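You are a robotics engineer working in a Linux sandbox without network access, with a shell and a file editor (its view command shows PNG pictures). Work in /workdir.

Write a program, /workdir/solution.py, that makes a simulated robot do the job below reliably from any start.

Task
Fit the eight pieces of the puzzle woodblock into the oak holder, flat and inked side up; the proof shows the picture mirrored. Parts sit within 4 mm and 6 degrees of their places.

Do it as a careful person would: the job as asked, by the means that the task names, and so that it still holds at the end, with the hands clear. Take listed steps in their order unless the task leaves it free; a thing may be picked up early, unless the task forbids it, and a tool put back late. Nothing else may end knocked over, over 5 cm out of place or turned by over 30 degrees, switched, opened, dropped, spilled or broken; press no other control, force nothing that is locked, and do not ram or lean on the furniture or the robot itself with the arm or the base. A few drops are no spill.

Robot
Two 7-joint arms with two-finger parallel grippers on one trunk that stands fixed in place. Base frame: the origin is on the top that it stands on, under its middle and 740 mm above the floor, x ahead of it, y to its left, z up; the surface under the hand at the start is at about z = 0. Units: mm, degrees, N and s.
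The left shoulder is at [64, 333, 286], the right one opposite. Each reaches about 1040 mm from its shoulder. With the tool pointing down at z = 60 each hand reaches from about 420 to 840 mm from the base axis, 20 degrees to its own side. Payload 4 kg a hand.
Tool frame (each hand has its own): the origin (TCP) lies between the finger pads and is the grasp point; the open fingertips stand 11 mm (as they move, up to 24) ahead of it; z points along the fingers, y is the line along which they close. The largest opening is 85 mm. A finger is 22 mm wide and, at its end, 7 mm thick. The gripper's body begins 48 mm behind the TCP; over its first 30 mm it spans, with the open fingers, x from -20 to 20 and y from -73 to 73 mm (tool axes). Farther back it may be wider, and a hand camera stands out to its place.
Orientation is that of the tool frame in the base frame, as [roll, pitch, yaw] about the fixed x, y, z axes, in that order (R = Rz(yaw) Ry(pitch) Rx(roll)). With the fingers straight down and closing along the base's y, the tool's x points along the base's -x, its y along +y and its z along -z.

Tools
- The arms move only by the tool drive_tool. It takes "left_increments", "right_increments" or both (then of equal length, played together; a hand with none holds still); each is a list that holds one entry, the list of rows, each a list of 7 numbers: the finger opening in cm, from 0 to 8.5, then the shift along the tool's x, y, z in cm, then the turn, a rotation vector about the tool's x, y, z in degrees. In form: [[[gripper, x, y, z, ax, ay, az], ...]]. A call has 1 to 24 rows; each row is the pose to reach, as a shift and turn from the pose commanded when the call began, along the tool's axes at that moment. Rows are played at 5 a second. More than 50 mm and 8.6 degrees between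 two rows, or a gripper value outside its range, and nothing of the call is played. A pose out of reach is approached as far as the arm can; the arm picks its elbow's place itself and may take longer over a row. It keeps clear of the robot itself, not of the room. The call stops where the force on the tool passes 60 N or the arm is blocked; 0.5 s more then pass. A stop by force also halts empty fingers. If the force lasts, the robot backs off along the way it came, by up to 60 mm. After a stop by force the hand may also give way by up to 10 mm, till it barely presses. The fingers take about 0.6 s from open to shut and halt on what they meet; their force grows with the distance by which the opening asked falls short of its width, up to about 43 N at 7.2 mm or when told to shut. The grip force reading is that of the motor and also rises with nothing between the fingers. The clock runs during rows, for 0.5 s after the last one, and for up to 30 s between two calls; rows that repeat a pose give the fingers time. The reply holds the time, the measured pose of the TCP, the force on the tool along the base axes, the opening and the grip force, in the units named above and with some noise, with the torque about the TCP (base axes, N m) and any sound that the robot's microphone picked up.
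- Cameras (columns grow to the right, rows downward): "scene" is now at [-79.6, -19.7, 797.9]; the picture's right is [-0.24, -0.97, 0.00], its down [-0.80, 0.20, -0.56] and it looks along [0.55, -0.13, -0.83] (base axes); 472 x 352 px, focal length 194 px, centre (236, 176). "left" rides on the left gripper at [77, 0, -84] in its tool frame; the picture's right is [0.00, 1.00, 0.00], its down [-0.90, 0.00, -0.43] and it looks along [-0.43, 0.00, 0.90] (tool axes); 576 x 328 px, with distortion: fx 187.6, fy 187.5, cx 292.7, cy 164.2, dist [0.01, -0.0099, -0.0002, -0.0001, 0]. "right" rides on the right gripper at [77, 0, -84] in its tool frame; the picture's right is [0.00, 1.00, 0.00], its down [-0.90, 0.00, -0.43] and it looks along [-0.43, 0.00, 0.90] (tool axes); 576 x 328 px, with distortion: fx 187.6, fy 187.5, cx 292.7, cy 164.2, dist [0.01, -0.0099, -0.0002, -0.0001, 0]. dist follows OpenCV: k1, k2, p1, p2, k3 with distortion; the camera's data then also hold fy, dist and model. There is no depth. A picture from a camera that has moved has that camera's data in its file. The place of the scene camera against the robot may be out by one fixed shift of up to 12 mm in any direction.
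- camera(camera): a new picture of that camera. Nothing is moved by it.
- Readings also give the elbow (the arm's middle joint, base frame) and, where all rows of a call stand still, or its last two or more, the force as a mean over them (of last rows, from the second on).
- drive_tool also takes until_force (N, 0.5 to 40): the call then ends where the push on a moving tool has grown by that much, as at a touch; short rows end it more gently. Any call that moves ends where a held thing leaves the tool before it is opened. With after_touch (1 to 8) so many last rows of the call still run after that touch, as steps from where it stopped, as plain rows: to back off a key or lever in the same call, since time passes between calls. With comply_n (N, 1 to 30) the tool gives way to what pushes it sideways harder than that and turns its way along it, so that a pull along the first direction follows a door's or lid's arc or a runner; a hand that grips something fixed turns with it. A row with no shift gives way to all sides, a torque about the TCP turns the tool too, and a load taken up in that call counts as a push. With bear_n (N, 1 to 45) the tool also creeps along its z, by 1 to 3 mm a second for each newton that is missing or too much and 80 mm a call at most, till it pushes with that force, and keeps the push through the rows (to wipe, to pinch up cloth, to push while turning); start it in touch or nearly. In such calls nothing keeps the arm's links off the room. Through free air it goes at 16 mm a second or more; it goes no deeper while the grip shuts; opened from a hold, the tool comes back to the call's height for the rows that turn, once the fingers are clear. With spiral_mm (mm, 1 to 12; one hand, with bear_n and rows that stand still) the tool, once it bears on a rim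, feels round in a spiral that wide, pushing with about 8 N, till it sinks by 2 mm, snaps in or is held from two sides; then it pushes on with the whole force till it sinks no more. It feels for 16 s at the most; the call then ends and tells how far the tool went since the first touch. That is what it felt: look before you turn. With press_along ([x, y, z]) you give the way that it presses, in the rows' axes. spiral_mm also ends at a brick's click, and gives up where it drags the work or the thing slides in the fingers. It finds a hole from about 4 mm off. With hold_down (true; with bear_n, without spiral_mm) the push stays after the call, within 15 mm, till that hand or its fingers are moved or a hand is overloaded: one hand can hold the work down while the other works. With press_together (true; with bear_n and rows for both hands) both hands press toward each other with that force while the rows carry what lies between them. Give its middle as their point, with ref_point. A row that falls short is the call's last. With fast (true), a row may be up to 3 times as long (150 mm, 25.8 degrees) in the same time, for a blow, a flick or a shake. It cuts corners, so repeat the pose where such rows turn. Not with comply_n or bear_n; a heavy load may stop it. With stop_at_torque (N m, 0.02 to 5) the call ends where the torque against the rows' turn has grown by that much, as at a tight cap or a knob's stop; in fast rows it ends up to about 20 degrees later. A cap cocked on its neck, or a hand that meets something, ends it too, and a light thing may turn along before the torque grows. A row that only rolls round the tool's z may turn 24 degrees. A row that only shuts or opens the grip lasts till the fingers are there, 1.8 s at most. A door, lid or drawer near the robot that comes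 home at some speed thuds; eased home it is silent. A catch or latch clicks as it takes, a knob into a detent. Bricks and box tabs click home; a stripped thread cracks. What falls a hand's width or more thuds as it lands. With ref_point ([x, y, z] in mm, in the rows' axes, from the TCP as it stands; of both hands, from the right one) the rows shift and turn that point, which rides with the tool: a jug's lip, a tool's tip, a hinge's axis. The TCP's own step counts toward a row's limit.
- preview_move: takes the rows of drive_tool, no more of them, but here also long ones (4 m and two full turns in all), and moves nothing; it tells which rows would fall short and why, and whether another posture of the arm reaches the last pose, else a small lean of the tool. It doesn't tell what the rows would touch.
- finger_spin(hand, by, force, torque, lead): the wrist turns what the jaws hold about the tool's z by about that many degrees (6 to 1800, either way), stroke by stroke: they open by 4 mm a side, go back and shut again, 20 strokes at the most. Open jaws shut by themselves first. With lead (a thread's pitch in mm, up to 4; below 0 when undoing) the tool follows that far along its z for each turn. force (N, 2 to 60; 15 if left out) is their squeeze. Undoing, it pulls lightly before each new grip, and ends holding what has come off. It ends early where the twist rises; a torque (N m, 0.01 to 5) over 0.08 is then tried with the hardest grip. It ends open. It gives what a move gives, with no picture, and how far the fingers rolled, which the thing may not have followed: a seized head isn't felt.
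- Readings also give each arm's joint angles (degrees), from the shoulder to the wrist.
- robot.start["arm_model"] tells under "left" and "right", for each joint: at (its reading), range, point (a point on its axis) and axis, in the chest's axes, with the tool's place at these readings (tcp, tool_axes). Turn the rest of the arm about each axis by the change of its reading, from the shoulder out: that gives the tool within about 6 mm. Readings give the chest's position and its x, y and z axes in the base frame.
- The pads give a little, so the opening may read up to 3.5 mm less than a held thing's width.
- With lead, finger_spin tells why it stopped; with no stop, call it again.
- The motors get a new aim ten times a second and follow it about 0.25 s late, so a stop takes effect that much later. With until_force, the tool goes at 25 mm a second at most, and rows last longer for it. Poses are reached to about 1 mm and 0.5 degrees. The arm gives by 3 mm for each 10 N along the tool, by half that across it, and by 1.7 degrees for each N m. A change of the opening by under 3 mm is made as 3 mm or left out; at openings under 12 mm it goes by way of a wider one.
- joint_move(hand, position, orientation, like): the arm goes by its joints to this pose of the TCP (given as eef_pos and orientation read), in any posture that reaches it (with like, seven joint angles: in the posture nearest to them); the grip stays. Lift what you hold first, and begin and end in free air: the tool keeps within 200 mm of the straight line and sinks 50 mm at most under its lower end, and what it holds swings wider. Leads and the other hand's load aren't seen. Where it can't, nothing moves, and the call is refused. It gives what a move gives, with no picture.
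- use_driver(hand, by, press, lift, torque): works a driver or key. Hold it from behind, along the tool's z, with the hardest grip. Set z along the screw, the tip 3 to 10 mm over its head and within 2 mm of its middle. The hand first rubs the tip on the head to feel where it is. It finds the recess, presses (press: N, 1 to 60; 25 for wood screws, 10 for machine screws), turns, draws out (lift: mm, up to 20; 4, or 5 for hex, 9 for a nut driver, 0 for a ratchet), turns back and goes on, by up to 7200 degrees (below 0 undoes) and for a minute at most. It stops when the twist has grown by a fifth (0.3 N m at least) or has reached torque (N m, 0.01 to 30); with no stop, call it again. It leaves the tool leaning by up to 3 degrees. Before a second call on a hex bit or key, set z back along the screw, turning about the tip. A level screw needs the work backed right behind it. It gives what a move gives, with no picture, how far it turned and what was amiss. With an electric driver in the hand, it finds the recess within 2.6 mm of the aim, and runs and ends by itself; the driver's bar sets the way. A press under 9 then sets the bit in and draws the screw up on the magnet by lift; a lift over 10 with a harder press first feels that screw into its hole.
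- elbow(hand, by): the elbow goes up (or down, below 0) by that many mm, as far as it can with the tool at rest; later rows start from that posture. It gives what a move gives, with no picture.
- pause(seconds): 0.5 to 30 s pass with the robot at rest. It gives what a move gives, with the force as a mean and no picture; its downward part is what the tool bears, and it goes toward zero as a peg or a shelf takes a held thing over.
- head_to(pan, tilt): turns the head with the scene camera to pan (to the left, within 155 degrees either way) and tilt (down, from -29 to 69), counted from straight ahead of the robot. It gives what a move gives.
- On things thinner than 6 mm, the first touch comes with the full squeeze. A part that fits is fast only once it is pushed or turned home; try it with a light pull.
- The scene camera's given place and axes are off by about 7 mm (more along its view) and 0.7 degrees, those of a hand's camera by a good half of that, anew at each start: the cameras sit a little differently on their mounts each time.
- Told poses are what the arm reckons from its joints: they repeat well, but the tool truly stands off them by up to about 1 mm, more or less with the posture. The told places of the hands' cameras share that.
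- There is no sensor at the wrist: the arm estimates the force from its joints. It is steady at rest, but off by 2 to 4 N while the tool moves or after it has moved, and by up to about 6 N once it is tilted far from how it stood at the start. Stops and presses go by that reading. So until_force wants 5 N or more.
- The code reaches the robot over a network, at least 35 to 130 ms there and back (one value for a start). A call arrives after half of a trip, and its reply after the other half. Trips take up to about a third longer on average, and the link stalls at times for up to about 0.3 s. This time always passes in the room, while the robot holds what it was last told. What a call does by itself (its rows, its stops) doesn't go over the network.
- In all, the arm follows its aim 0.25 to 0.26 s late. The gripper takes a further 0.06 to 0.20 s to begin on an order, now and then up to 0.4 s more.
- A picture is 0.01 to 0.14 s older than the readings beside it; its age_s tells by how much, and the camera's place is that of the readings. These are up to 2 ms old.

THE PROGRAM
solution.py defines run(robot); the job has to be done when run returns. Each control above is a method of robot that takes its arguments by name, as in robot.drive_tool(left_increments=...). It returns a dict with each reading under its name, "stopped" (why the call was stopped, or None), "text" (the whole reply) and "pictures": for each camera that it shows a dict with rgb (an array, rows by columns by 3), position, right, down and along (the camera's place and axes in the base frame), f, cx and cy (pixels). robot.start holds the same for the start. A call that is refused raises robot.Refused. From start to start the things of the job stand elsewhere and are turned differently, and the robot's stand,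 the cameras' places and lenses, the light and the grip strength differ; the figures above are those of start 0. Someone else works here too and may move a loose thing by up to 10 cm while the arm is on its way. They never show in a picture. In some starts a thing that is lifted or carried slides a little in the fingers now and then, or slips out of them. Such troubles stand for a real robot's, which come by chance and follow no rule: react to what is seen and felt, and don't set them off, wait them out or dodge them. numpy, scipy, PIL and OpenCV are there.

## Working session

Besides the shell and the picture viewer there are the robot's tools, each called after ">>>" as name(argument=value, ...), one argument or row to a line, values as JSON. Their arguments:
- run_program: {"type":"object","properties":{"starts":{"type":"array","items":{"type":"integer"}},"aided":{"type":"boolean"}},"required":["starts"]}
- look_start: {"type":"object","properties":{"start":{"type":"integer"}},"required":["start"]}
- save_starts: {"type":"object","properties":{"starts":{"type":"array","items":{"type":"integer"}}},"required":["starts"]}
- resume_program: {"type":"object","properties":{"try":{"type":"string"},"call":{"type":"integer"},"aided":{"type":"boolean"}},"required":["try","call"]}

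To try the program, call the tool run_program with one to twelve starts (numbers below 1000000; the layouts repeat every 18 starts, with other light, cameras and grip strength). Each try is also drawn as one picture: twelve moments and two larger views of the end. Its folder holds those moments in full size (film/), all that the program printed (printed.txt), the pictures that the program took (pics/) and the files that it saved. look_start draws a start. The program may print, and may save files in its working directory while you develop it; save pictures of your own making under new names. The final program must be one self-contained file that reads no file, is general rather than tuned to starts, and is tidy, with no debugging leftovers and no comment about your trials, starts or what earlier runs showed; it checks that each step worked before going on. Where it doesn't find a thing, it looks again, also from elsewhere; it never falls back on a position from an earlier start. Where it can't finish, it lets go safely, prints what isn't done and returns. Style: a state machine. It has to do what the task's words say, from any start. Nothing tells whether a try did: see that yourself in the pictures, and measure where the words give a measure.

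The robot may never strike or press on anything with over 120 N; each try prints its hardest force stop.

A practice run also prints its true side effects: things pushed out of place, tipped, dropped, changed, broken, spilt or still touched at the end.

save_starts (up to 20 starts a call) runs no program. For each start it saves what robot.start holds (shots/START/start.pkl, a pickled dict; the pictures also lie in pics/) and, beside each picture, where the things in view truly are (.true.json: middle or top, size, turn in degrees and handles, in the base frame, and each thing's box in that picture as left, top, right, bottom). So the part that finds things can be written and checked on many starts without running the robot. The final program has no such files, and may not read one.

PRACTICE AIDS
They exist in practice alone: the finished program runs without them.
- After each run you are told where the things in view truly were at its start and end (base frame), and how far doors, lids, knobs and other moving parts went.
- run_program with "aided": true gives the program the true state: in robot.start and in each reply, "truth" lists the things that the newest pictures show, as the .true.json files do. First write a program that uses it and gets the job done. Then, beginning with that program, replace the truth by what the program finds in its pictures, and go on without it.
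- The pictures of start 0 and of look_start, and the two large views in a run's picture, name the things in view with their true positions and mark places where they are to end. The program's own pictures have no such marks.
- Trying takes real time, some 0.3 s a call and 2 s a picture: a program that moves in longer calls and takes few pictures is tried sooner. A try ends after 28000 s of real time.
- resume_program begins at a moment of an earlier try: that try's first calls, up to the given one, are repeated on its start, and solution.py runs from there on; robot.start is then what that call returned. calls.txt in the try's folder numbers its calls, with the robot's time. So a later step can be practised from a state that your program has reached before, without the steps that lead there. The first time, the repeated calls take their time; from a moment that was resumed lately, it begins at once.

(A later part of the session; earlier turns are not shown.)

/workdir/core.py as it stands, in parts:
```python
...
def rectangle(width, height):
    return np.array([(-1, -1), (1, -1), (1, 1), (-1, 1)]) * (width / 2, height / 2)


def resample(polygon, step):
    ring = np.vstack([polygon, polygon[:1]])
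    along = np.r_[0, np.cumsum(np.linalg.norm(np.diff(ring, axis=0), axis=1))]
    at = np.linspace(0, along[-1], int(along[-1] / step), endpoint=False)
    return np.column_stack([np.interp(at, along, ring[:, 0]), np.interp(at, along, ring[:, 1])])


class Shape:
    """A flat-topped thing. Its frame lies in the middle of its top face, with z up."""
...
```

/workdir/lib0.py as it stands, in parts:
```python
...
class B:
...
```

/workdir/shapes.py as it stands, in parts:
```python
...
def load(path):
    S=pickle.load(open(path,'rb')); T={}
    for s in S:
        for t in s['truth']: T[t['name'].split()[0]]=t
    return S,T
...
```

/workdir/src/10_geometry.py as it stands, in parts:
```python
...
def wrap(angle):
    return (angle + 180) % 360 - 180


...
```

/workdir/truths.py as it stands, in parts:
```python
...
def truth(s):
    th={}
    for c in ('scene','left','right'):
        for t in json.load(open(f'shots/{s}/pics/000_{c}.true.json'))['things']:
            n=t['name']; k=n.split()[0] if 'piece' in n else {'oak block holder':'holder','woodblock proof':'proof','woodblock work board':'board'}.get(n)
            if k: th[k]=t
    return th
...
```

```bash
cd /workdir; cat src/20_vision.py; cat truths.py; cat lib0.py
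```

```text
# ------------------------------------------------------------------ vision

class Lens:
    """What is learnt about one camera: its colour cast and how it sits on its mount."""

    def __init__(self, rgb):
        pixels = cv2.resize(rgb, None, fx=0.25, fy=0.25, interpolation=cv2.INTER_AREA).reshape(-1, 3) + 1.0
        pixels = pixels[(pixels.min(1) > 50) & (pixels.max(1) < 250)]
        tints, cast = np.log(pixels[:, [0, 2]] / pixels[:, 1:2]), np.zeros(2)
        for width in (0.12, 0.08, 0.05, 0.04, 0.04):
            weight = np.exp(-((tints - cast) ** 2).sum(1) / (2 * width ** 2))
            cast = weight @ tints / (weight.sum() + 1e-9)
        self.white = np.float32(np.exp([cast[0], 0, cast[1]]))
        self.pose = np.eye(4)
        self.calibrated = False


class View:
    """One picture with its camera. `pose` is this picture's own small deviation from the told place."""

    def __init__(self, picture, lens, tool=None, opening=85.0):
        self.lens, self.tool, self.opening, self.pose = lens, tool, opening, np.eye(4)
        self.rgb = np.float32(picture["rgb"]) / lens.white
        self.hsv = cv2.cvtColor(cv2.GaussianBlur(self.rgb, (0, 0), 0.6) / 255, cv2.COLOR_RGB2HSV)
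        self.told = rigid(picture["position"])
        axes = np.column_stack([picture["right"], picture["down"], picture["along"]])
        self.told[:3, :3] = Rotation.from_matrix(axes).as_matrix()
        self.focal = np.array([picture["f"], picture.get("fy", picture["f"])], float)
        self.centre = np.array([picture["cx"], picture["cy"]], float)
        self.warp = np.array(picture.get("dist", np.zeros(5)), float)
        self.masks = {}

    def camera(self):
        return self.told @ self.lens.pose @ self.pose

    def bend(self, flat):
        k1, k2, p1, p2, k3 = self.warp
        x, y = flat[..., 0], flat[..., 1]
        r2 = x * x + y * y
        gain = 1 + r2 * (k1 + r2 * (k2 + r2 * k3))
        return np.stack([x * gain + 2 * p1 * x * y + p2 * (r2 + 2 * x * x),
                         y * gain + p1 * (r2 + 2 * y * y) + 2 * p2 * x * y], -1)

    def project(self, points):
        """Pixels of points in the base frame; what lies far out of view lands outside the picture."""
        local = carry_points(inverse(self.camera()), points)
        flat = local[..., :2] / np.maximum(local[..., 2:], 1e-3)
        spread = np.maximum(np.linalg.norm(flat, axis=-1, keepdims=True) / 2, 1)
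        return self.bend(flat / spread) * self.focal + self.centre

    def ground(self, pixel, height):
        """Where a pixel's ray meets a level plane, or None."""
        bent = (np.array(pixel, float) - self.centre) / self.focal
        flat = bent.copy()
        for _ in range(4):
            flat += bent - self.bend(flat)
        camera = self.camera()
        ray = camera[:3, :3] @ (*flat, 1)
        return camera[:3, 3] + ray * (height - camera[2, 3]) / ray[2] if ray[2] < -0.1 else None

    def mask(self, colour):
        if colour not in self.masks:
            hue, spread, dullest, purest, darkest = COLOURS[colour]
            h, s, v = np.moveaxis(self.hsv, -1, 0)
            self.masks[colour] = np.float32((np.abs(wrap(h - hue)) < spread) & (s > dullest) & (s < purest)
                                            & (v > darkest))
        return self.masks[colour]

    def clear(self, covers=()):
        """1 where the picture shows neither the gripper nor one of the covering bodies."""
        hidden = np.zeros(self.rgb.shape[:2], np.uint8)
        shapes = [carry_points(body.pose, solid(body.shape.outline, -depth))
                  for body in covers for depth in np.linspace(0, body.shape.thickness, 7)]
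        if self.tool is not None:
            half, tip = self.opening / 2, tip_ahead(self.opening)
            inner = 0.73 * half
            finger = np.array([(half, tip - 2), (half + 7, tip - 2), (half + 7, tip - 11), (half + 12, tip - 11),
                               (half + 12, tip - 37), (half + 31, tip - 42), (half + 35, tip - 50), (85, -70),
                               (0, -70), (0, -48), (min(inner, 22), -48), (inner, tip - 53), (inner, tip - 25)])
            for side in (1, -1):
                shapes.append(carry_points(self.tool, np.column_stack(
                    [np.full(len(finger), 11), side * finger[:, 0], finger[:, 1]])))
        for shape in shapes:
            cv2.fillPoly(hidden, [np.int32(np.round(self.project(shape)))], 1)
        margin = 7 if self.lens.calibrated else 21
        return np.float32(1 - cv2.dilate(hidden, cv2.getStructuringElement(cv2.MORPH_ELLIPSE, (margin, margin))))

    def evidence(self, colour):
        """+1 where this colour shows, -1 where another does, 0 where the gripper is in the way."""
        return (2 * self.mask(colour) - 1) * self.clear()

    def overhead(self, image, middle, half, height, step):
        """An image of this view, redrawn on a level square: rows along y, columns along x."""
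        axis = np.arange(-math.ceil(half / step), math.ceil(half / step) + 1) * step
        x, y = np.meshgrid(middle[0] + axis, middle[1] + axis)
        return sample(image, self.project(np.stack([x, y, np.full_like(x, height)], -1)))


def sample(image, pixels):
    """Bilinear samples at an array (rows, columns, 2) of pixels; 0 outside the image."""
    return cv2.remap(image, np.float32(pixels), None, cv2.INTER_LINEAR, borderValue=0)


class Edges:
    """Where a body's outline truly runs in a view, measured across the outline as it is now posed.

    With a reach (px) the edge is the step in the colour mask; without, it is taken from the
    blend of the colours on its two sides, to a fraction of a pixel.
    """

    def __init__(self, view, body, clear, reach=0):
        self.view, self.body, shape = view, body, body.shape
        pixels = view.project(body.rim())
        tangents = np.cross((0, 0, 1), shape.normals)
        along = view.project(carry_points(body.pose, shape.points + 0.2 * tangents)) - pixels
        spacing = np.linalg.norm(along, axis=1) + 1e-9
        across = np.column_stack([-along[:, 1], along[:, 0]]) / spacing[:, None]
        feet = view.project(carry_points(body.pose, shape.points - np.outer(shape.walls, (0, 0, 1))))
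        wall = ((feet - pixels) * across).sum(1)

        def profile(image, offsets):
            return sample(image, pixels[:, None] + offsets[None, :, None] * across[:, None])

        visible = profile(clear, np.array([-3.0, 0, 3])).min(1) > 0.99
        if reach:
            offsets = np.arange(-reach - 3.0, reach + 3.1, 0.5)
            step = ndimage.correlate1d(profile(view.mask(shape.colour), offsets), [1] * 6 + [0] + [-1] * 6, axis=1) / 6
            step = (step * (1 - 0.3 * np.abs(offsets) / reach) * (profile(clear, offsets) > 0.99))[:, 6:-6]
            shift, weight = offsets[6:-6][step.argmax(1)], np.float32(step.max(1) > 0.4)
            self.usable = visible
        else:
            colours = profile(view.rgb, np.arange(-2.75, 2.8, 0.5))
            inner, outer = colours[:, :2].mean(1), colours[:, -2:].mean(1)
            shade = outer / (np.linalg.norm(outer, axis=1, keepdims=True) + 1e-6)
            axis = inner - outer - 0.7 * ((inner - outer) * shade).sum(1, keepdims=True) * shade
            axis /= np.linalg.norm(axis, axis=1, keepdims=True) + 1e-6
            contrast = ((inner - outer) * axis).sum(1) + 1e-6
            share = ((colours - outer[:, None]) * axis[:, None]).sum(2) / contrast[:, None]
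            shift = np.clip(share[:, 2:-2], -0.15, 1.15).sum(1) * 0.5 - 2
            ragged = np.abs(np.diff(np.clip(share, -0.1, 1.1), axis=1)).sum(1) - 1
            coloured = profile(view.mask(shape.colour), np.array([-3.0, -2.0])).mean(1) > 0.5
            self.usable = visible & shape.smooth
            weight = (coloured & (ragged < 0.9)) * np.clip((contrast - 8) / 25, 0, 1)
            weight = weight * np.where((wall > 0.3) & (wall < 3.5), 0.3, 1)
        self.across, self.found = across, pixels + shift[:, None] * across
        self.shift, self.weight = shift, weight * self.usable * np.sqrt(np.minimum(spacing * 4, 1))

    def support(self):
        """Share of the outline in view that an edge in the picture bears out."""
        return float(((self.weight > 0.02) * np.exp(-(self.shift / 0.9) ** 2)).sum() / max(self.usable.sum(), 20))

    def equations(self):
        """Misfits (px) with their derivatives by the body's pose and by the camera's."""
        rim, camera = self.body.rim(), self.view.camera()
        misfit = ((self.view.project(rim) - self.found) * self.across).sum(1)
        local = carry_points(inverse(camera), rim)
        depth = np.maximum(local[:, 2:], 1)
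        slope = np.column_stack([self.across, -(self.across * local[:, :2] / depth).sum(1)])
        slope *= self.view.focal[0] / depth
        pull = slope @ camera[:3, :3].T
        return (misfit, np.hstack([pull, np.radians(np.cross(rim - self.body.place, pull))]),
                -np.hstack([slope, np.radians(np.cross(local, slope))]))


def adjust(pairs, doubts, reaches, covers=()):
    """Fits poses to the pictures by their edges; returns the last Edges of each pair.

    pairs: (view, body) to measure. doubts: for each body, lens or view that may change, the standard
    deviations of its present pose (3 shifts, 3 turns). reaches: the search widths of the rounds.
    """
    slot = {item: slice(6 * i, 6 * i + 6) for i, item in enumerate(doubts)}
    stiffness = 1 / np.concatenate([np.array(doubt, float) for doubt in doubts.values()]) ** 2
    moved = np.zeros(len(stiffness))
    clear = [view.clear([c for c in covers if c is not body and c.place[2] > body.place[2] + 4])
             for view, body in pairs]
    for reach in reaches:
        measured = [Edges(view, body, free, reach) for (view, body), free in zip(pairs, clear)]
        noise = 0.5 + 0.4 * reach
        for _ in range(3):
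            normal, gradient = np.diag(stiffness), stiffness * moved
            for edges in measured:
                misfit, by_body, by_camera = edges.equations()
                jacobian = np.zeros((len(misfit), len(moved)))
                for item, part in ((edges.body, by_body), (edges.view, by_camera), (edges.view.lens, by_camera)):
                    if item in slot:
                        jacobian[:, slot[item]] = part
                weight = (edges.weight / noise) ** 2 / (1 + (misfit / (0.7 * noise)) ** 2)
                normal += jacobian.T @ (jacobian * weight[:, None])
                gradient += jacobian.T @ (misfit * weight)
            change = -np.linalg.solve(normal, gradient)
            moved += change
            for item, part in slot.items():
                shift, turn = change[part][:3], change[part][3:]
                if isinstance(item, Body):
                    item.pose = rigid(item.place + shift, turn) @ rigid(-item.place) @ item.pose
                else:
                    item.pose = item.pose @ rigid(shift, turn)
    return [Edges(view, body, free) for (view, body), free in zip(pairs, clear)]


def matches(view, shape, middle, half, height, count):
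    """The best (score, pose) of a level shape within a square, with clearly different yaws."""
    image = view.overhead(view.evidence(shape.colour), middle, half + shape.radius + 12, height, MATCH_STEP)
    found = []
    for yaw, stencil in shape.templates():
        scores = cv2.matchTemplate(image, stencil, cv2.TM_CCORR)
        _, score, _, cell = cv2.minMaxLoc(scores)
        shift = (np.array(cell) - (len(scores) - 1) / 2) * MATCH_STEP
        found.append((score, yaw, level(*(middle[:2] + shift), height, yaw)))
    best = []
    for score, yaw, pose in sorted(found, key=lambda entry: -entry[0]):
        if score > 0.25 and all(abs(wrap(yaw - yaw_of(other))) > 25 for _, other in best):
            best.append((score, pose))
    return [entry for entry in best[:count] if entry[0] > best[0][0] - 0.2]


def best_fit(view, shape, guesses, doubt, reaches, covers=()):
    """Fits the shape from each guessed pose; returns (merit, body) of the best, merit from 0 to 1."""
    best = (0.0, None)
    for guess in guesses:
        body = Body(shape, guess)
        edges, = adjust([(view, body)], {body: doubt}, reaches, covers)
        inside = view.project(carry_points(body.pose, shape.interior))[None]
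        shown = sample(view.clear([c for c in covers if c.place[2] > body.place[2] + 4]), inside) > 0.99
        filled = (sample(view.mask(shape.colour), inside) * shown).sum() / max(shown.sum(), 1)
        seen = edges.usable.sum() / shape.smooth.sum()
        merit = edges.support() * min(1.0, filled / 0.75) * min(1.0, seen / (0.2 if shape.hollow else 0.4))
        if merit > best[0]:
            best = (merit, body)
    return best


def blobs(view, shape, height):
    """Places of the patches of a shape's colour that are about its size."""
    count, _, stats, middles = cv2.connectedComponentsWithStats(np.uint8(view.mask(shape.colour)))
    places = []
    for i in range(1, count):
        corners = [view.ground(middles[i] + step, height) for step in ((0, 0), (1, 0), (0, 1))]
        if stats[i, cv2.CC_STAT_AREA] >= 12 and all(corner is not None for corner in corners):
            pixel = np.linalg.norm(np.cross(corners[1] - corners[0], corners[2] - corners[0]))
            if 0.2 < stats[i, cv2.CC_STAT_AREA] * pixel / shape.area < 3:
                places.append(corners[0])
    return places
import json,numpy as np
def truth(s):
    th={}
    for c in ('scene','left','right'):
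        for t in json.load(open(f'shots/{s}/pics/000_{c}.true.json'))['things']:
            n=t['name']; k=n.split()[0] if 'piece' in n else {'oak block holder':'holder','woodblock proof':'proof','woodblock work board':'board'}.get(n)
            if k: th[k]=t
    return th
if __name__=='__main__':
  for s in range(18):
    T=truth(s); out=[]
    for n in ['yellow','pink','orange','green','purple','teal','red','blue']:
        if n not in T: out.append(n+' ?'); continue
        c=np.array(T[n]['centre'][:2]); l=c-[60,330]; r=c-[60,-330]; dl,dr=np.linalg.norm(l),np.linalg.norm(r)
        if not(260<dl<700 or 260<dr<700) or min(dl,dr)<200:
            v=l if dl<dr else r
            ang=(T[n]['yaw']-np.degrees(np.arctan2(v[1],v[0]))+90)%180-90
            out.append(f"{n} {c.astype(int).tolist()} L{dl:.0f} R{dr:.0f} long-vs-radial {ang:.0f} tilt {T[n]['tilt']}")
    print(s,'; '.join(out))
import pickle, time, math
import numpy as np
from scipy.spatial.transform import Rotation as Rot
def down(yaw, lean=0):
    return (Rot.from_euler('z',yaw,degrees=True)*Rot.from_euler('xyz',[180,0,180],degrees=True)*Rot.from_euler('y',lean,degrees=True)).as_matrix()
class B:
    def __init__(s,robot):
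        s.r=robot; s.last=robot.start; s.grip={'left':85,'right':85}; s.shots=[]
    def pose(s,h):
        return np.array(s.last[h+'_eef_pos'],float), Rot.from_euler('xyz',s.last[h+'_orientation'],degrees=True).as_matrix()
    def move(s,h,p,R,grip=None,step=40,astep=8,**kw):
        if grip is not None: s.grip[h]=grip
        for _ in range(4):
            p0,R0=s.pose(h)
            d=R0.T@(np.array(p,float)-p0); rv=Rot.from_matrix(R0.T@R).as_rotvec(degrees=True)
            n=max(1,math.ceil(max(np.linalg.norm(d)/step,np.linalg.norm(rv)/astep)))
            rows=[[s.grip[h]/10,*(d*k/n/10),*(rv*k/n)] for k in range(1,min(n,24)+1)]
            rows=[[float(v) for v in r] for r in rows]
            t=time.time()
            s.last=s.r.drive_tool(**{h+'_increments':[rows]},**kw)
            p1,R1=s.pose(h)
            print('move',h,np.round(p,1),'err',np.round(p1-p,1),np.round(Rot.from_matrix(R1@R.T).as_rotvec(degrees=True),2),s.last['stopped'],'t',s.last['t'],'q',s.last[h+'_joint angles'],list(s.last.get('pictures',{}) or []),round(time.time()-t,2))
            if n<=24 or s.last['stopped']: break
    def shot(s,h,tag):
        r=s.r.camera(camera=h)
        pic=dict(r['pictures'][h])
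        s.shots.append(dict(tag=tag,hand=h,pic=pic,read={k:v for k,v in s.last.items() if k!='pictures'},truth=r.get('truth')))
        return r
    def save(s):
        pickle.dump(s.shots,open('shots.pkl','wb'))
```

```bash
cd /workdir; cat shapes2.py; cat solution.py | head -80; ls v | head -60
```

```text
from core import *
import sys
from scipy.ndimage import gaussian_filter1d as gf
A=pickle.load(open(sys.argv[1],'rb')); _,corr=pickle.load(open('shapes.pkl','rb'))
NAMES=list(A)
def tool(r,h):
    T=rigid(r[h+'_eef_pos']); T[:3,:3]=Rotation.from_euler('xyz',r[h+'_orientation'],degrees=True).as_matrix(); return T
SH={n:Shape(n,A[n],18) for n in NAMES}; HS=Shape('oak',rectangle(216,166),14,rectangle(181,131))
groups=[]
for ri,(path,st) in enumerate((('runs/004_start3/shots.pkl',3),('runs/005_start0/shots.pkl',0))):
    S=pickle.load(open(path,'rb')); T={t['name'].split()[0]:t for s in S for t in s['truth']}
    st=pickle.load(open(f'shots/{st}/start.pkl','rb'))
    for h in ('left','right'):
        L=Lens(st['pictures'][h]['rgb']); L.pose=rigid(corr[ri,h][:3],corr[ri,h][3:]); L.calibrated=True
        B={}; pairs=[]
        for s in S:
            n=s['tag']
            if s['hand']!=h or n=='proof' or (n in T and T[n]['tilt']): continue
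            v=View(s['pic'],L,tool(s['read'],h))
            if n not in B:
                t=T['oak' if n=='holder' else n]; P=level(*t['centre'][:2],t['foot_top_z'][1],t['yaw'])
                B[n]=Body(HS,P) if n=='holder' else Body(SH[n],P@rigid((*(SH[n].home-(A[n].max(0)+A[n].min(0))/2),0)))
            pairs.append((v,B[n]))
        groups.append((L,B,pairs))
for it in range(4):
    acc={n:[] for n in NAMES}
    for L,B,pairs in groups:
        for n,b in B.items():
            if n!='holder':
                b.pose=b.pose@rigid((*(SH[n].home-b.shape.home),0)); b.shape=SH[n]
        for v,_ in pairs: v.pose=np.eye(4)
        d={L:[4]*3+[.5]*3}; d.update({b:[5,5,.01,.01,.01,5] for b in B.values()}); d.update({v:[.1,.1,.05,.04,.04,.04] for v,_ in pairs})
        E=adjust(pairs,d,[3,0,0,0] if it==0 else [0,0,0])
        if it==3: print(np.round(L.pose[:3,3],2),np.round(turn_of(L.pose),2),np.round([e.support() for e in E],2),np.round(np.std([v.pose[:3,3] for v,_ in pairs],0),2))
        for e in E:
            sh=e.body.shape
            if sh.hollow: 
                if it==3:
                    k=np.abs(sh.points[:,:2]/[95,70]).max(1)<1; print('   holder bias in/out px',[round(float(np.median(e.shift[m&(e.weight>.5)])),2) for m in (k,~k) if (m&(e.weight>.5)).any()],end='')
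                continue
            px=e.view.project(e.body.rim()); sc=((e.view.project(carry_points(e.body.pose,sh.points+.1*sh.normals))-px)*e.across).sum(1)*10
            acc[sh.colour].append((e.shift/sc,(e.weight*sc)**2/(1+(e.shift/.5)**2)))
    for n in NAMES:
        e=np.array([a[0] for a in acc[n]]); w=np.array([a[1] for a in acc[n]]); sh=SH[n]
        up=gf((e*w).sum(0),.8,mode='wrap')/(gf(w.sum(0),.8,mode='wrap')+.3)
        # carry the update over to the dense outline
        D=A[n]-sh.home; j=np.linalg.norm(D[:,None]-sh.points[None,:,:2],axis=2); k=np.exp(-j**2/2/.8**2)
        A[n]=A[n]+k@(up[:,None]*sh.normals[:,:2])/k.sum(1)[:,None]
        if n in('green','red','purple'):
            t=np.roll(A[n],-6,0)-A[n]; u=A[n]-np.roll(A[n],6,0); straight=(t*u).sum(1)/np.linalg.norm(t,axis=1)/np.linalg.norm(u,axis=1)>.9
            straight=ndimage.minimum_filter1d(straight,7,mode='wrap'); s2=gf(A[n],3,axis=0,mode='wrap'); s2=2*s2-gf(s2,3,axis=0,mode='wrap'); A[n][straight]=s2[straight]
        if it==3: print('\n',n,np.round(np.ptp(A[n],axis=0),2),'rms',np.sqrt((w*e*e).sum()/w.sum()).round(3),'view bias',np.round((e*w).sum(1)/w.sum(1),2),end='')
        SH[n]=Shape(n,A[n],18)
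pickle.dump(A,open(sys.argv[2],'wb'))
import pickle, time, math
import numpy as np
from scipy.spatial.transform import Rotation as Rot
def down(yaw, lean=0):
    return (Rot.from_euler('z',yaw,degrees=True)*Rot.from_euler('xyz',[180,0,180],degrees=True)*Rot.from_euler('y',lean,degrees=True)).as_matrix()
class B:
    def __init__(s,robot):
        s.r=robot; s.last=robot.start; s.grip={'left':85,'right':85}; s.shots=[]
    def pose(s,h):
        return np.array(s.last[h+'_eef_pos'],float), Rot.from_euler('xyz',s.last[h+'_orientation'],degrees=True).as_matrix()
    def move(s,h,p,R,grip=None,step=40,astep=8,**kw):
        if grip is not None: s.grip[h]=grip
        for _ in range(4):
            p0,R0=s.pose(h)
            d=R0.T@(np.array(p,float)-p0); rv=Rot.from_matrix(R0.T@R).as_rotvec(degrees=True)
            n=max(1,math.ceil(max(np.linalg.norm(d)/step,np.linalg.norm(rv)/astep)))
            rows=[[s.grip[h]/10,*(d*k/n/10),*(rv*k/n)] for k in range(1,min(n,24)+1)]
            rows=[[float(v) for v in r] for r in rows]
            t=time.time()
            s.last=s.r.drive_tool(**{h+'_increments':[rows]},**kw)
            p1,R1=s.pose(h)
            print('move',h,np.round(p,1),'err',np.round(p1-p,1),np.round(Rot.from_matrix(R1@R.T).as_rotvec(degrees=True),2),s.last['stopped'],'t',s.last['t'],'q',s.last[h+'_joint angles'],list(s.last.get('pictures',{}) or []),round(time.time()-t,2))
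            if n<=24 or s.last['stopped']: break
    def shot(s,h,tag):
        r=s.r.camera(camera=h)
        pic=dict(r['pictures'][h])
        s.shots.append(dict(tag=tag,hand=h,pic=pic,read={k:v for k,v in s.last.items() if k!='pictures'},truth=r.get('truth')))
        return r
    def save(s):
        pickle.dump(s.shots,open('shots.pkl','wb'))
def run(robot):
    b=B(robot); h='left'
    T={t['name'].split()[0] if 'piece' in t['name'] else t['name']:t for t in robot.start['truth']}
    b.move('right',[400,-400,280],down(0))
    b.move(h,[400,150,280],down(90))
    for op in (85,60,45,30,15,0):
        b.move(h,[400,480,120],down(90),grip=op); b.last=robot.pause(seconds=1); b.shot(h,f'open{op}'); print(b.last['left_opening'])
    b.move(h,[459,251,120],down(90),grip=45)
    b.move(h,[462,251,70],down(90)); b.shot(h,'pre')
    b.move(h,[462,251,44],down(90)); b.shot(h,'at')
    b.move(h,[462,251,44],down(90),grip=0); print(b.last['text']); b.shot(h,'closed')
    b.move(h,[462,251,75],down(90)); b.shot(h,'lifted')
    b.move(h,[318,2,75],down(90)); b.shot(h,'over')
    b.move(h,[318,2,62],down(90)); b.shot(h,'low')
    b.move(h,[318,2,49],down(90),step=2,until_force=6); print(b.last['text']); b.shot(h,'in')
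    b.move(h,*b.pose(h),grip=34); print(b.last['text']); b.shot(h,'open')
    b.move(h,[318,2,100],down(90)); b.shot(h,'after')
    b.save()
a.png
scene0.png
scene1.png
scene2.png
```

View /workdir/start0/pics/000_scene.png

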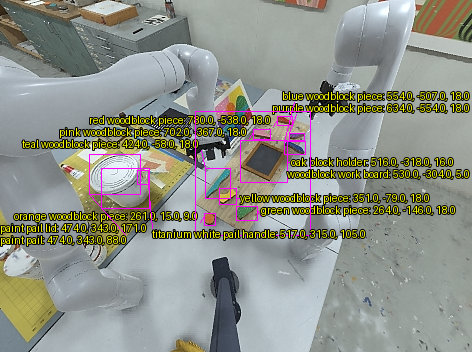

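```bash
cd /workdir; export OMP_NUM_THREADS=1; cat > gaps.py <<'E'
from core import *
import sys
A=pickle.load(open(sys.argv[1],'rb'))
SH={n:Shape(n,A[n],18) for n in A}
S=7; im=np.full((140*S,190*S,3),255,np.uint8)
def P(p): return np.int32(np.round(np.c_[(p[:,0]+95)*S,(70-p[:,1])*S]*16))
cv2.polylines(im,[P(rectangle(181,131))],True,(0,0,0),1,cv2.LINE_AA,4)
for n in A:
    cv2.polylines(im,[P(A[n])],True,(200,0,0),1,cv2.LINE_AA,4)
    print(n,np.round(A[n].min(0),2),np.round(A[n].max(0),2),np.round(SH[n].home,2))
    for m in A:
        if m>n:
            from scipy.spatial import cKDTree
            d=cKDTree(resample(A[m],.05)).query(A[n])[0]; k=d<1.7
            if k.sum()>5:
                pts=A[n][k]; o=np.argsort(pts[:,0] if np.ptp(pts[:,0])>np.ptp(pts[:,1]) else pts[:,1])
                print('    ',m,k.sum(),np.round([c.mean() for c in np.array_split(d[k][o],min(10,k.sum()//2))],2))
cv2.imwrite('v/a.png',im)
E
python gaps.py assembly1.pkl
```

```text
yellow [-89.34  17.85] [-6.02 64.6 ] [-49.03  47.15]
pink [-12.03  11.81] [89.65 64.65] [46.06 45.63]
     yellow 29 [0.65 0.05 0.04 0.03 0.04 0.03 0.03 0.07 0.13 0.82]
     purple 88 [1.   0.86 1.04 1.15 1.11 0.73 0.65 0.98 0.98 0.9 ]
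red [-89.67 -64.73] [  0.33 -24.67] [-53.99 -48.29]
     teal 83 [1.56 1.43 1.26 1.1  0.95 0.66 0.63 0.75 1.14 0.94]
blue [-24.75 -64.64] [ 89.89 -31.7 ] [ 35.57 -49.74]
     red 48 [1.04 0.78 0.7  0.8  0.8  0.56 0.58 0.84 0.81 1.11]
     teal 120 [1.57 1.41 1.19 1.25 1.23 1.35 1.39 1.31 1.47 1.64]
teal [-89.89 -40.58] [89.45 -8.25] [  8.63 -21.31]
green [-89.77  -7.86] [ 2.46 36.93] [-52.36  10.07]
     yellow 82 [1.39 0.94 1.08 1.1  1.29 1.3  1.25 1.6  1.43 1.46]
     teal 130 [0.88 0.66 0.95 0.95 0.92 0.94 0.93 0.85 0.96 0.97]
     orange 36 [1.29 0.87 0.95 1.24 1.22 0.85 0.77 1.   1.33 1.52]
purple [ 4.56 -7.69] [89.69 26.56] [56.18  6.15]
     teal 106 [0.87 0.82 0.84 0.84 0.84 0.83 0.88 0.92 0.86 0.94]
orange [-20.47  -0.87] [28.67 44.24] [ 4.21 21.85]
     yellow 45 [0.81 0.48 0.56 0.62 0.62 0.46 0.55 0.76 0.91 1.16]
     pink 77 [0.76 0.61 0.58 0.65 0.76 1.03 1.07 1.19 1.27 1.23]
     purple 36 [1.02 0.71 0.42 0.36 0.36 0.54 0.73 0.92 0.97 1.2 ]
```

View /workdir/v/a.png

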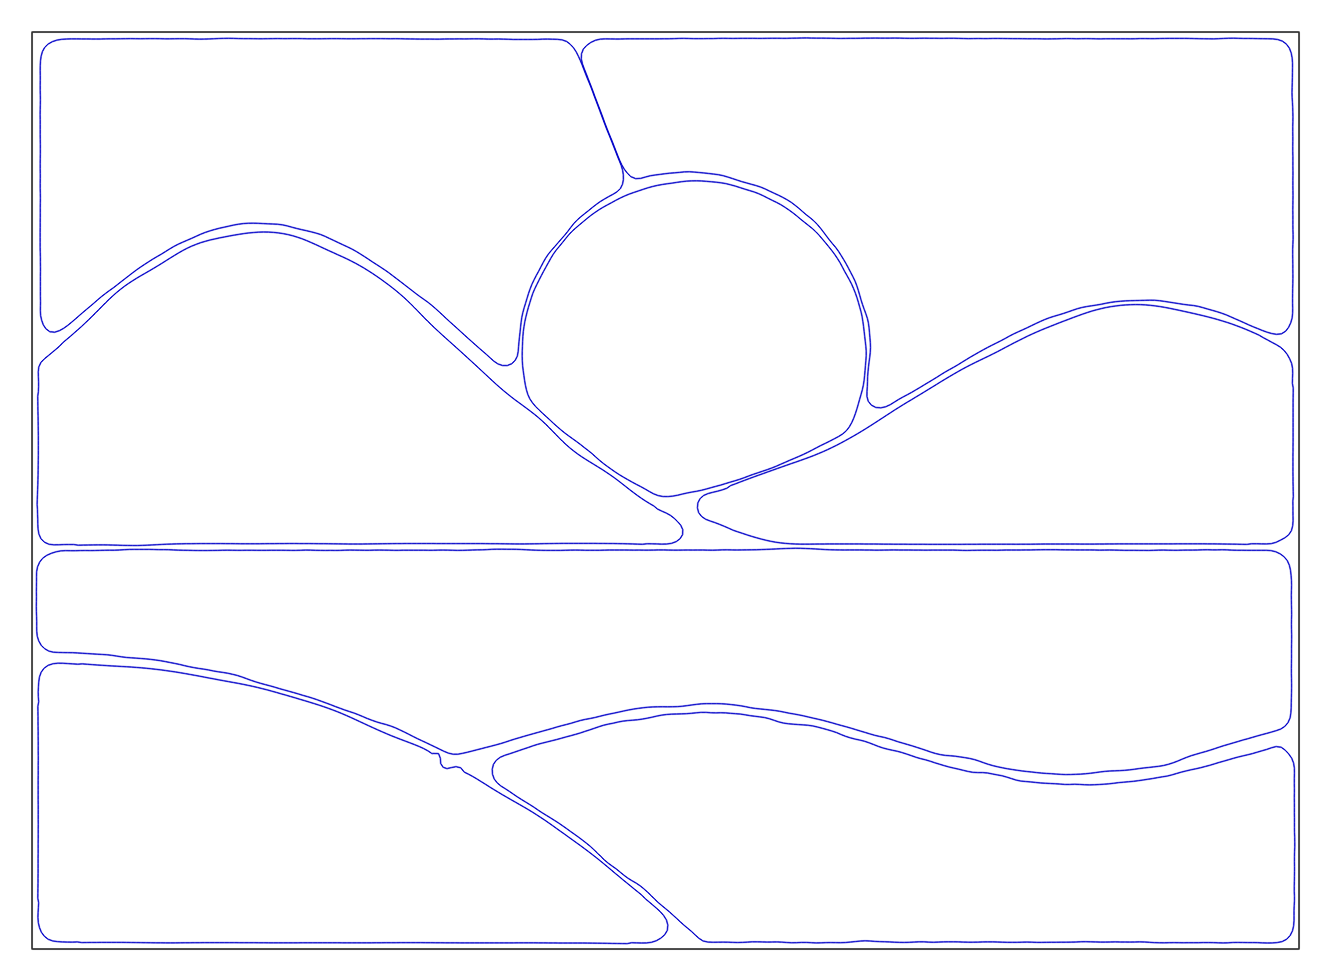

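```bash
cd /workdir; export OMP_NUM_THREADS=1; cat > regul.py <<'E'
from core import *
import sys
from scipy.spatial import cKDTree
from scipy.optimize import least_squares
from scipy.ndimage import gaussian_filter1d as gf
A=pickle.load(open(sys.argv[1],'rb')); N=list(A)
r=A['red']; A['red']=r[~((r[:,0]>-34)&(r[:,0]<-27)&(r[:,1]>-45))]
A={n:resample(A[n],.5) for n in N}
def nrm(P):
    t=gf(np.roll(P,-1,0)-np.roll(P,1,0),2,axis=0,mode='wrap'); t/=np.linalg.norm(t,axis=1)[:,None]; return np.c_[t[:,1],-t[:,0]]
def flat(P):
    n=nrm(P); return (np.roll(n,4,0)*np.roll(n,-4,0)).sum(1)>.97
def tr(P,x):
    c=P.mean(0); a=np.radians(x[2]); R=np.array([[np.cos(a),-np.sin(a)],[np.sin(a),np.cos(a)]]); return (P-c)@R.T*(1+x[3]/100)+c+x[:2]
def links(A):
    L=[]
    for n in N:
        nn=nrm(A[n]); fl=flat(A[n])
        for m in N:
            if m==n: continue
            d,j=cKDTree(A[m]).query(A[n]); k=(d<2.2)&fl&flat(A[m])[j]&((nn*nrm(A[m])[j]).sum(1)<-.97)
            if k.sum()>3: L.append((n,m,np.where(k)[0],j[k],nn[k]))
        for ax,s,lim in((0,1,90.5),(0,-1,90.5),(1,1,65.5),(1,-1,65.5)):
            k=(A[n][:,ax]*s>lim-2)&(nn[:,ax]*s>.99)&fl
            if k.sum()>3: L.append((n,None,np.where(k)[0],(ax,s,lim),nn[k]))
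    return L
def gaps(B,l):
    n,m,i,j,nn=l
    return ((B[m][j]-B[n][i])*nn).sum(1) if m else j[2]-j[1]*B[n][i,j[0]]
tot=np.zeros((8,4))
for it in range(4):
    L=links(A)
    def res(x):
        g=x[-1]; x=x[:-1].reshape(8,4); B={n:tr(A[n],x[i]) for i,n in enumerate(N)}
        return np.concatenate([(gaps(B,l)-(g if l[1] else .5+g/2))*(1 if l[1] else 1.4) for l in L]+[(x[:,3]+tot[:,3])*1.0])
    s=least_squares(res,np.r_[np.zeros(32),1.]); x=s.x[:-1].reshape(8,4); tot+=x
    A={n:tr(A[n],x[i]) for i,n in enumerate(N)}
    print('gap',s.x[-1],'rms',np.sqrt((s.fun**2).mean()))
print(dict(zip(N,np.round(tot,2).tolist())))
for it in range(4):
    L=links(A); up={n:np.zeros(len(A[n])) for n in N}; w={n:np.zeros(len(A[n])) for n in N}
    for l in L: up[l[0]][l[2]]=(gaps(A,l)-1)*(.5 if l[1] else 1); w[l[0]][l[2]]=1
    for n in N: A[n]=A[n]+nrm(A[n])*(gf(up[n],3,mode='wrap')/(gf(w[n],3,mode='wrap')+.02))[:,None]
    if it==1:
        for n in N:
            st=ndimage.minimum_filter1d(flat(A[n]),9,mode='wrap'); s2=gf(A[n],4,axis=0,mode='wrap'); s2=2*s2-gf(s2,4,axis=0,mode='wrap'); k=gf(st*1.,2,mode='wrap')[:,None]; A[n]=A[n]*(1-k)+s2*k
pickle.dump(A,open(sys.argv[2],'wb'))
E
python regul.py assembly1.pkl assembly2.pkl; python gaps.py assembly2.pkl; python - <<'E'
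from truths import *
T=truth(3)
for k,t in T.items(): print(k,{a:b for a,b in t.items() if a not in('name','box')})
E
```

```text
gap 1.1839736319763559 rms 0.1461609742622982
gap 1.1745326911337355 rms 0.14600037912607508
gap 1.1741996327857656 rms 0.14573336071736645
gap 1.1739492641093516 rms 0.1456646259038659
{'yellow': [-0.33, 0.01, 0.1, -0.63], 'pink': [0.21, 0.0, -0.01, -0.85], 'red': [-0.42, -0.03, -0.05, -1.52], 'blue': [-0.33, 0.05, 0.21, -0.27], 'teal': [0.31, -0.39, 0.03, -0.29], 'green': [0.5, -0.03, -0.05, 0.75], 'purple': [-0.11, -0.11, 0.02, -0.29], 'orange': [0.01, 0.35, -1.06, -1.13]}
yellow [-89.51  17.95] [-6.57 64.5 ] [-49.41  47.11]
pink [-11.42  12.06] [89.52 64.51] [46.23 45.63]
     yellow 37 [1.35 1.01 1.   1.   1.   1.   0.99 1.01 1.02 1.23]
     purple 123 [1.1  1.   1.   1.   1.   1.   1.   1.   1.   1.12]
red [-89.56 -64.53] [ -0.84 -24.78] [-54.37 -48.33]
     teal 123 [1.06 1.   1.   1.   1.   1.   1.   1.   1.   1.13]
blue [-24.95 -64.52] [ 89.51 -31.82] [ 35.36 -49.69]
     red 65 [1.2  1.   1.   1.   1.   1.   1.   1.   1.   1.27]
     teal 230 [1.04 1.   1.   1.   1.   1.   1.   1.   1.   1.02]
teal [-89.51 -40.87] [89.51 -8.58] [  8.81 -21.69]
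green [-89.56  -8.  ] [ 3.32 37.14] [-51.86  10.04]
     yellow 146 [1.09 1.   1.   1.   1.   1.   1.   1.   1.   1.12]
     teal 180 [1.07 1.   1.   1.   1.   1.   1.   1.   1.   1.05]
     orange 49 [1.32 1.02 0.99 1.   1.   1.   1.   0.99 1.06 1.35]
purple [ 4.56 -7.84] [89.53 26.35] [56.02  6.02]
     teal 151 [1.11 1.   1.   1.   1.   1.   1.   1.   1.   1.06]
orange [-20.29  -0.31] [28.43 44.4 ] [ 4.22 22.2 ]
     yellow 61 [1.23 1.   1.   1.   1.   1.   1.   1.   1.   1.2 ]
     pink 108 [1.13 1.   1.   1.   1.   1.   1.   1.12 1.03 1.  ]
     purple 48 [1.16 1.01 0.99 1.   1.   1.   1.   1.   1.01 1.29]
orange {'centre': [377.0, 373.0, 18.0], 'size': [49.0, 45.0, 18.0], 'yaw': -104.0, 'tilt': 0, 'foot_top_z': [9.0, 27.0]}
yellow {'centre': [350.0, 212.0, 18.0], 'size': [83.0, 47.0, 18.0], 'yaw': -143.0, 'tilt': 0, 'foot_top_z': [9.0, 27.0]}
pink {'centre': [416.0, -191.0, 18.0], 'size': [101.0, 53.0, 18.0], 'yaw': -82.0, 'tilt': 0, 'foot_top_z': [9.0, 27.0]}
green {'centre': [278.0, 350.0, 18.0], 'size': [93.0, 45.0, 18.0], 'yaw': -140.0, 'tilt': 0, 'foot_top_z': [9.0, 27.0]}
purple {'centre': [479.0, -289.0, 18.0], 'size': [85.0, 34.0, 18.0], 'yaw': 11.0, 'tilt': 0, 'foot_top_z': [9.0, 27.0]}
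teal {'centre': [459.0, 259.0, 18.0], 'size': [179.0, 32.0, 18.0], 'yaw': -90.0, 'tilt': 0, 'foot_top_z': [9.0, 27.0]}
blue {'centre': [213.0, -302.0, 16.0], 'size': [115.0, 33.0, 18.0], 'yaw': -15.0, 'tilt': 8, 'foot_top_z': [-1.0, 34.0]}
red {'centre': [340.0, -372.0, 18.0], 'size': [90.0, 40.0, 18.0], 'yaw': -10.0, 'tilt': 0, 'foot_top_z': [9.0, 27.0]}
proof {'centre': [600.0, -90.0, 120.0], 'size': [320.0, 178.0, 239.0], 'yaw': -90.0, 'tilt': 0, 'foot_top_z': [0.0, 239.0]}
board {'centre': [360.0, 10.0, 5.0], 'size': [780.0, 270.0, 9.0], 'yaw': -90.0, 'tilt': 0, 'foot_top_z': [0.0, 9.0]}
holder {'centre': [340.0, 10.0, 16.0], 'size': [216.0, 166.0, 14.0], 'yaw': -90.0, 'tilt': 0, 'foot_top_z': [9.0, 23.0]}
```

View /workdir/v/a.png

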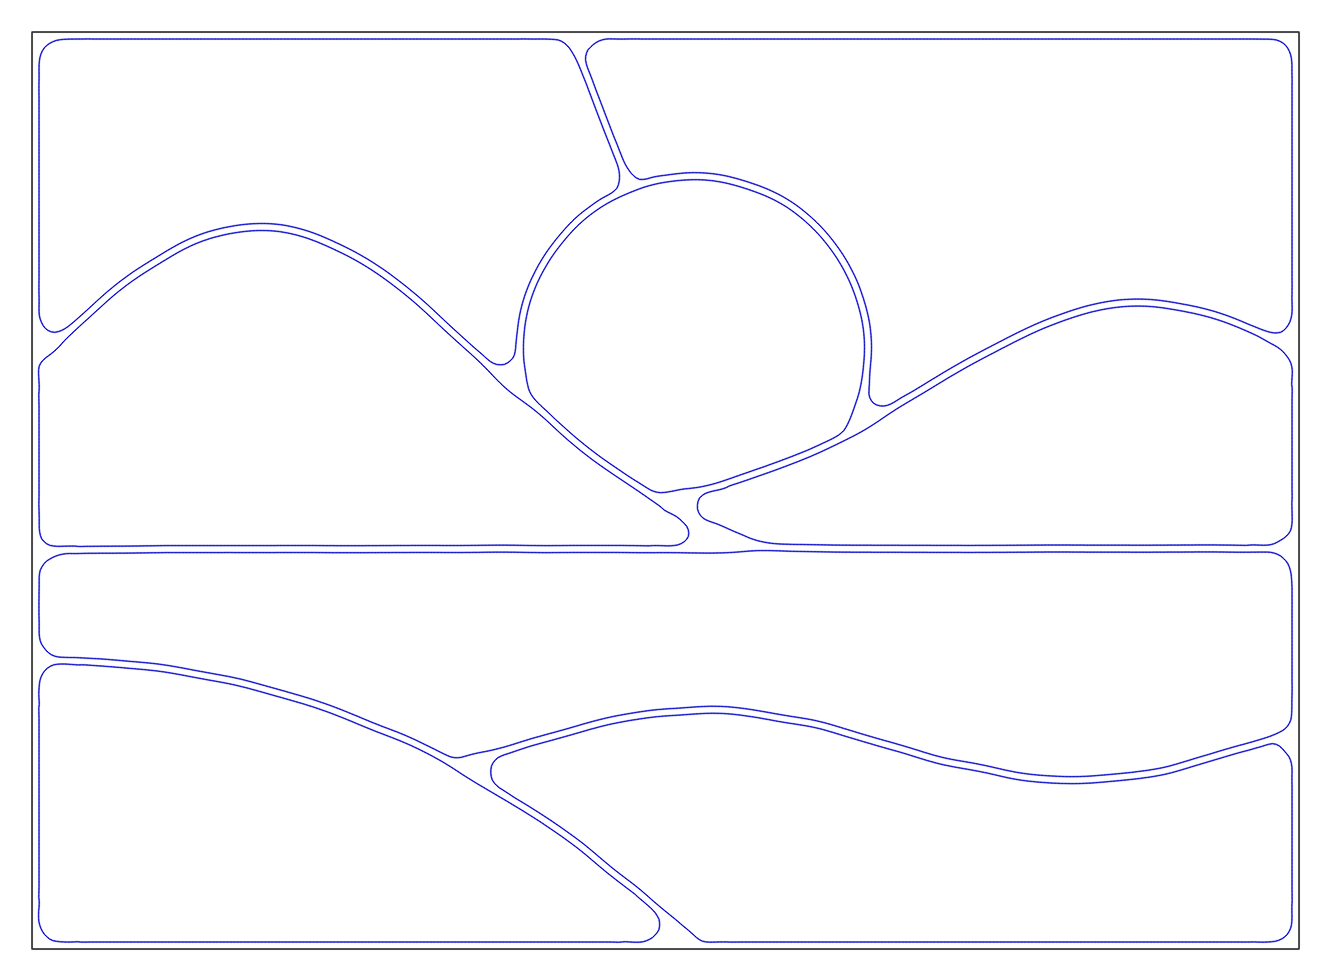

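```bash
cd /workdir; export OMP_NUM_THREADS=1; python - <<'E'
s=open('regul.py').read()
s=s.replace("+[(x[:,3]+tot[:,3])*1.0])","+[(x[:,3]+tot[:,3])*1.0]+[20*np.maximum(np.abs(np.ptp(B[n],axis=0)-SIZE[n])-.35,0) for n in N])")
s=s.replace("tot=np.zeros((8,4))","tot=np.zeros((8,4)); SIZE=dict(yellow=(83,47),pink=(101,53),red=(90,40),blue=(115,33),teal=(179,32),green=(93,45),purple=(85,34),orange=(49,45))")
open('regul.py','w').write(s)
E
python regul.py assembly1.pkl assembly2.pkl; python gaps.py assembly2.pkl | grep -v '^  '
cat > export.py <<'E'
import pickle,sys,cv2,numpy as np,textwrap
A=pickle.load(open(sys.argv[1],'rb'))
out="# The puzzle's outlines as they lie in the holder (x to the right, y to the top of the picture), in 0.1 mm.\nOUTLINES = {\n"
for n in ['red','blue','yellow','pink','orange','green','purple','teal']:
    P=cv2.approxPolyDP(np.float32(A[n]*100).reshape(-1,1,2),9,True).reshape(-1,2)/100
    txt=' '.join(f'{round(x*10)},{round(y*10)}' for x,y in P)
    pre=f'    "{n}": '
    lines=textwrap.wrap(txt,112-len(pre))
    out+=pre+('\n'+' '*len(pre)).join(f'"{l}{" " if i<len(lines)-1 else ""}"' for i,l in enumerate(lines))+',\n'
out+='}\n'
open('src/05_outlines.py','w').write(out); print(out)
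E
python export.py assembly2.pkl
```

```text
gap 1.0110280282709487 rms 0.1634425868872875
gap 1.0117917243320185 rms 0.16360524628414644
gap 1.0119843382619849 rms 0.163768143504977
gap 1.011729521503388 rms 0.16364308844093545
{'yellow': [-0.34, 0.02, -0.06, -0.36], 'pink': [0.16, -0.03, -0.08, -0.4], 'red': [-0.15, 0.03, -0.17, -0.38], 'blue': [-0.3, 0.12, 0.05, 0.01], 'teal': [0.33, -0.32, -0.11, -0.19], 'green': [0.47, 0.06, -0.2, 1.02], 'purple': [-0.24, -0.21, -0.07, 0.26], 'orange': [-0.03, 0.34, -1.24, -0.77]}
yellow [-89.51  17.86] [-6.55 64.51] [-49.38  47.15]
pink [-11.58  11.94] [89.52 64.52] [46.21 45.6 ]
red [-89.56 -64.54] [ -0.08 -24.44] [-54.21 -48.21]
blue [-25.05 -64.53] [ 89.52 -31.7 ] [ 35.36 -49.65]
teal [-89.51 -40.9 ] [89.51 -8.51] [  8.9  -21.64]
green [-89.57  -7.9 ] [ 3.39 37.25] [-51.89  10.17]
purple [ 4.16 -8.01] [89.54 26.27] [55.93  5.92]
orange [-20.38  -0.34] [28.38 44.45] [ 4.18 22.18]
# The puzzle's outlines as they lie in the holder (x to the right, y to the top of the picture), in 0.1 mm.
OUTLINES = {
    "red": "-892,-262 -894,-272 -895,-287 -896,-610 -893,-625 -889,-634 -881,-641 -877,-643 -862,-645 -30,-645 "
           "-20,-644 -11,-640 -4,-633 -1,-629 -1,-619 -2,-615 -11,-603 -37,-579 -138,-498 -192,-462 -306,-392 "
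           "-341,-372 -377,-356 -474,-317 -521,-301 -608,-277 -701,-259 -735,-254 -785,-249 -865,-244 -875,-245 "
           "-884,-250 -888,-254",
    "blue": "-250,-396 -250,-406 -248,-411 -242,-418 -166,-467 -121,-499 -32,-571 43,-637 51,-643 56,-645 "
            "862,-645 877,-643 886,-639 892,-631 894,-621 895,-396 893,-386 889,-377 883,-369 874,-363 869,-362 "
            "729,-402 700,-409 665,-413 610,-418 555,-418 505,-413 398,-392 230,-342 206,-336 107,-320 83,-317 "
            "58,-317 -22,-323 -62,-329 -96,-336 -192,-363 -240,-379 -247,-387",
    "yellow": "-131,623 -139,635 -147,642 -157,644 -172,645 -851,645 -870,643 -884,637 -890,630 -894,620 -895,606 "
              "-895,256 -894,246 -890,237 -888,233 -879,227 -869,228 -860,232 -848,241 -795,288 -768,309 -713,344 "
              "-678,362 -649,372 -620,379 -591,382 -561,382 -531,377 -502,369 -466,353 -430,334 -397,312 -361,284 "
              "-250,184 -246,181 -236,179 -231,179 -226,181 -219,188 -216,192 -210,247 -202,276 -191,304 -177,330 "
              "-157,358 -133,384 -102,410 -73,428 -69,431 -66,441 -66,451 -69,465",
    "pink": "892,239 895,254 895,608 893,622 887,636 879,642 870,644 839,645 -83,645 -98,643 -106,637 -113,630 "
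            "-116,621 -113,606 -61,472 -51,455 -45,447 -40,445 -35,444 -15,449 10,452 44,454 79,451 113,442 "
            "150,428 181,412 212,387 235,361 253,337 267,311 277,288 286,260 292,235 294,211 290,136 293,127 "
            "296,123 300,121 310,119 320,122 427,186 520,233 576,255 619,267 649,272 674,273 699,272 728,267 "
            "762,261 786,254 810,246 856,227 870,224 880,224 884,227",
    "orange": "80,441 56,444 36,444 11,443 -14,439 -33,433 -52,426 -74,415 -95,402 -115,387 -130,374 -146,355 "
              "-161,336 -174,315 -185,292 -194,269 -199,250 -203,220 -203,185 -198,151 -195,142 -190,133 -150,95 "
              "-105,56 -48,17 -23,1 -13,-3 -3,-3 41,3 71,10 178,48 238,74 251,81 260,93 268,112 277,145 281,169 "
              "284,194 283,219 281,239 275,263 265,291 255,314 242,335 227,355 211,373 192,390 172,405 155,415 "
              "133,425 104,434",
    "green": "-895,179 -895,-53 -892,-67 -885,-74 -881,-76 -836,-78 -234,-77 8,-79 23,-76 31,-71 33,-66 34,-61 "
             "31,-52 20,-41 -1,-29 -93,35 -121,56 -181,109 -228,147 -268,186 -346,258 -389,293 -421,317 -452,334 "
             "-493,354 -526,366 -546,370 -566,372 -586,372 -606,371 -631,366 -650,361 -669,355 -688,346 -744,313 "
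             "-781,286 -886,192 -893,184",
    "purple": "895,176 889,190 883,198 875,204 848,219 826,229 798,240 774,248 724,258 685,263 650,262 610,255 "
              "581,246 548,234 521,223 485,205 410,164 273,81 224,56 154,28 78,1 54,-5 45,-12 43,-16 42,-27 "
              "45,-36 53,-42 118,-70 132,-74 152,-76 313,-79 865,-79 874,-76 887,-68 893,-60 895,-50",
    "teal": "-894,-116 -894,-206 -892,-216 -882,-228 -878,-231 -868,-234 -803,-238 -724,-245 -601,-268 -520,-291 "
            "-477,-305 -370,-348 -312,-376 -302,-379 -292,-379 -243,-368 -109,-330 -70,-320 -11,-312 54,-307 "
            "79,-307 119,-311 217,-328 389,-379 496,-402 546,-408 601,-409 680,-402 705,-398 729,-392 858,-354 "
            "873,-349 886,-342 892,-334 894,-324 895,-140 894,-120 890,-106 884,-98 875,-93 866,-90 261,-89 "
            "122,-85 62,-89 -697,-87 -852,-88 -871,-91 -885,-98 -891,-106",
}
```

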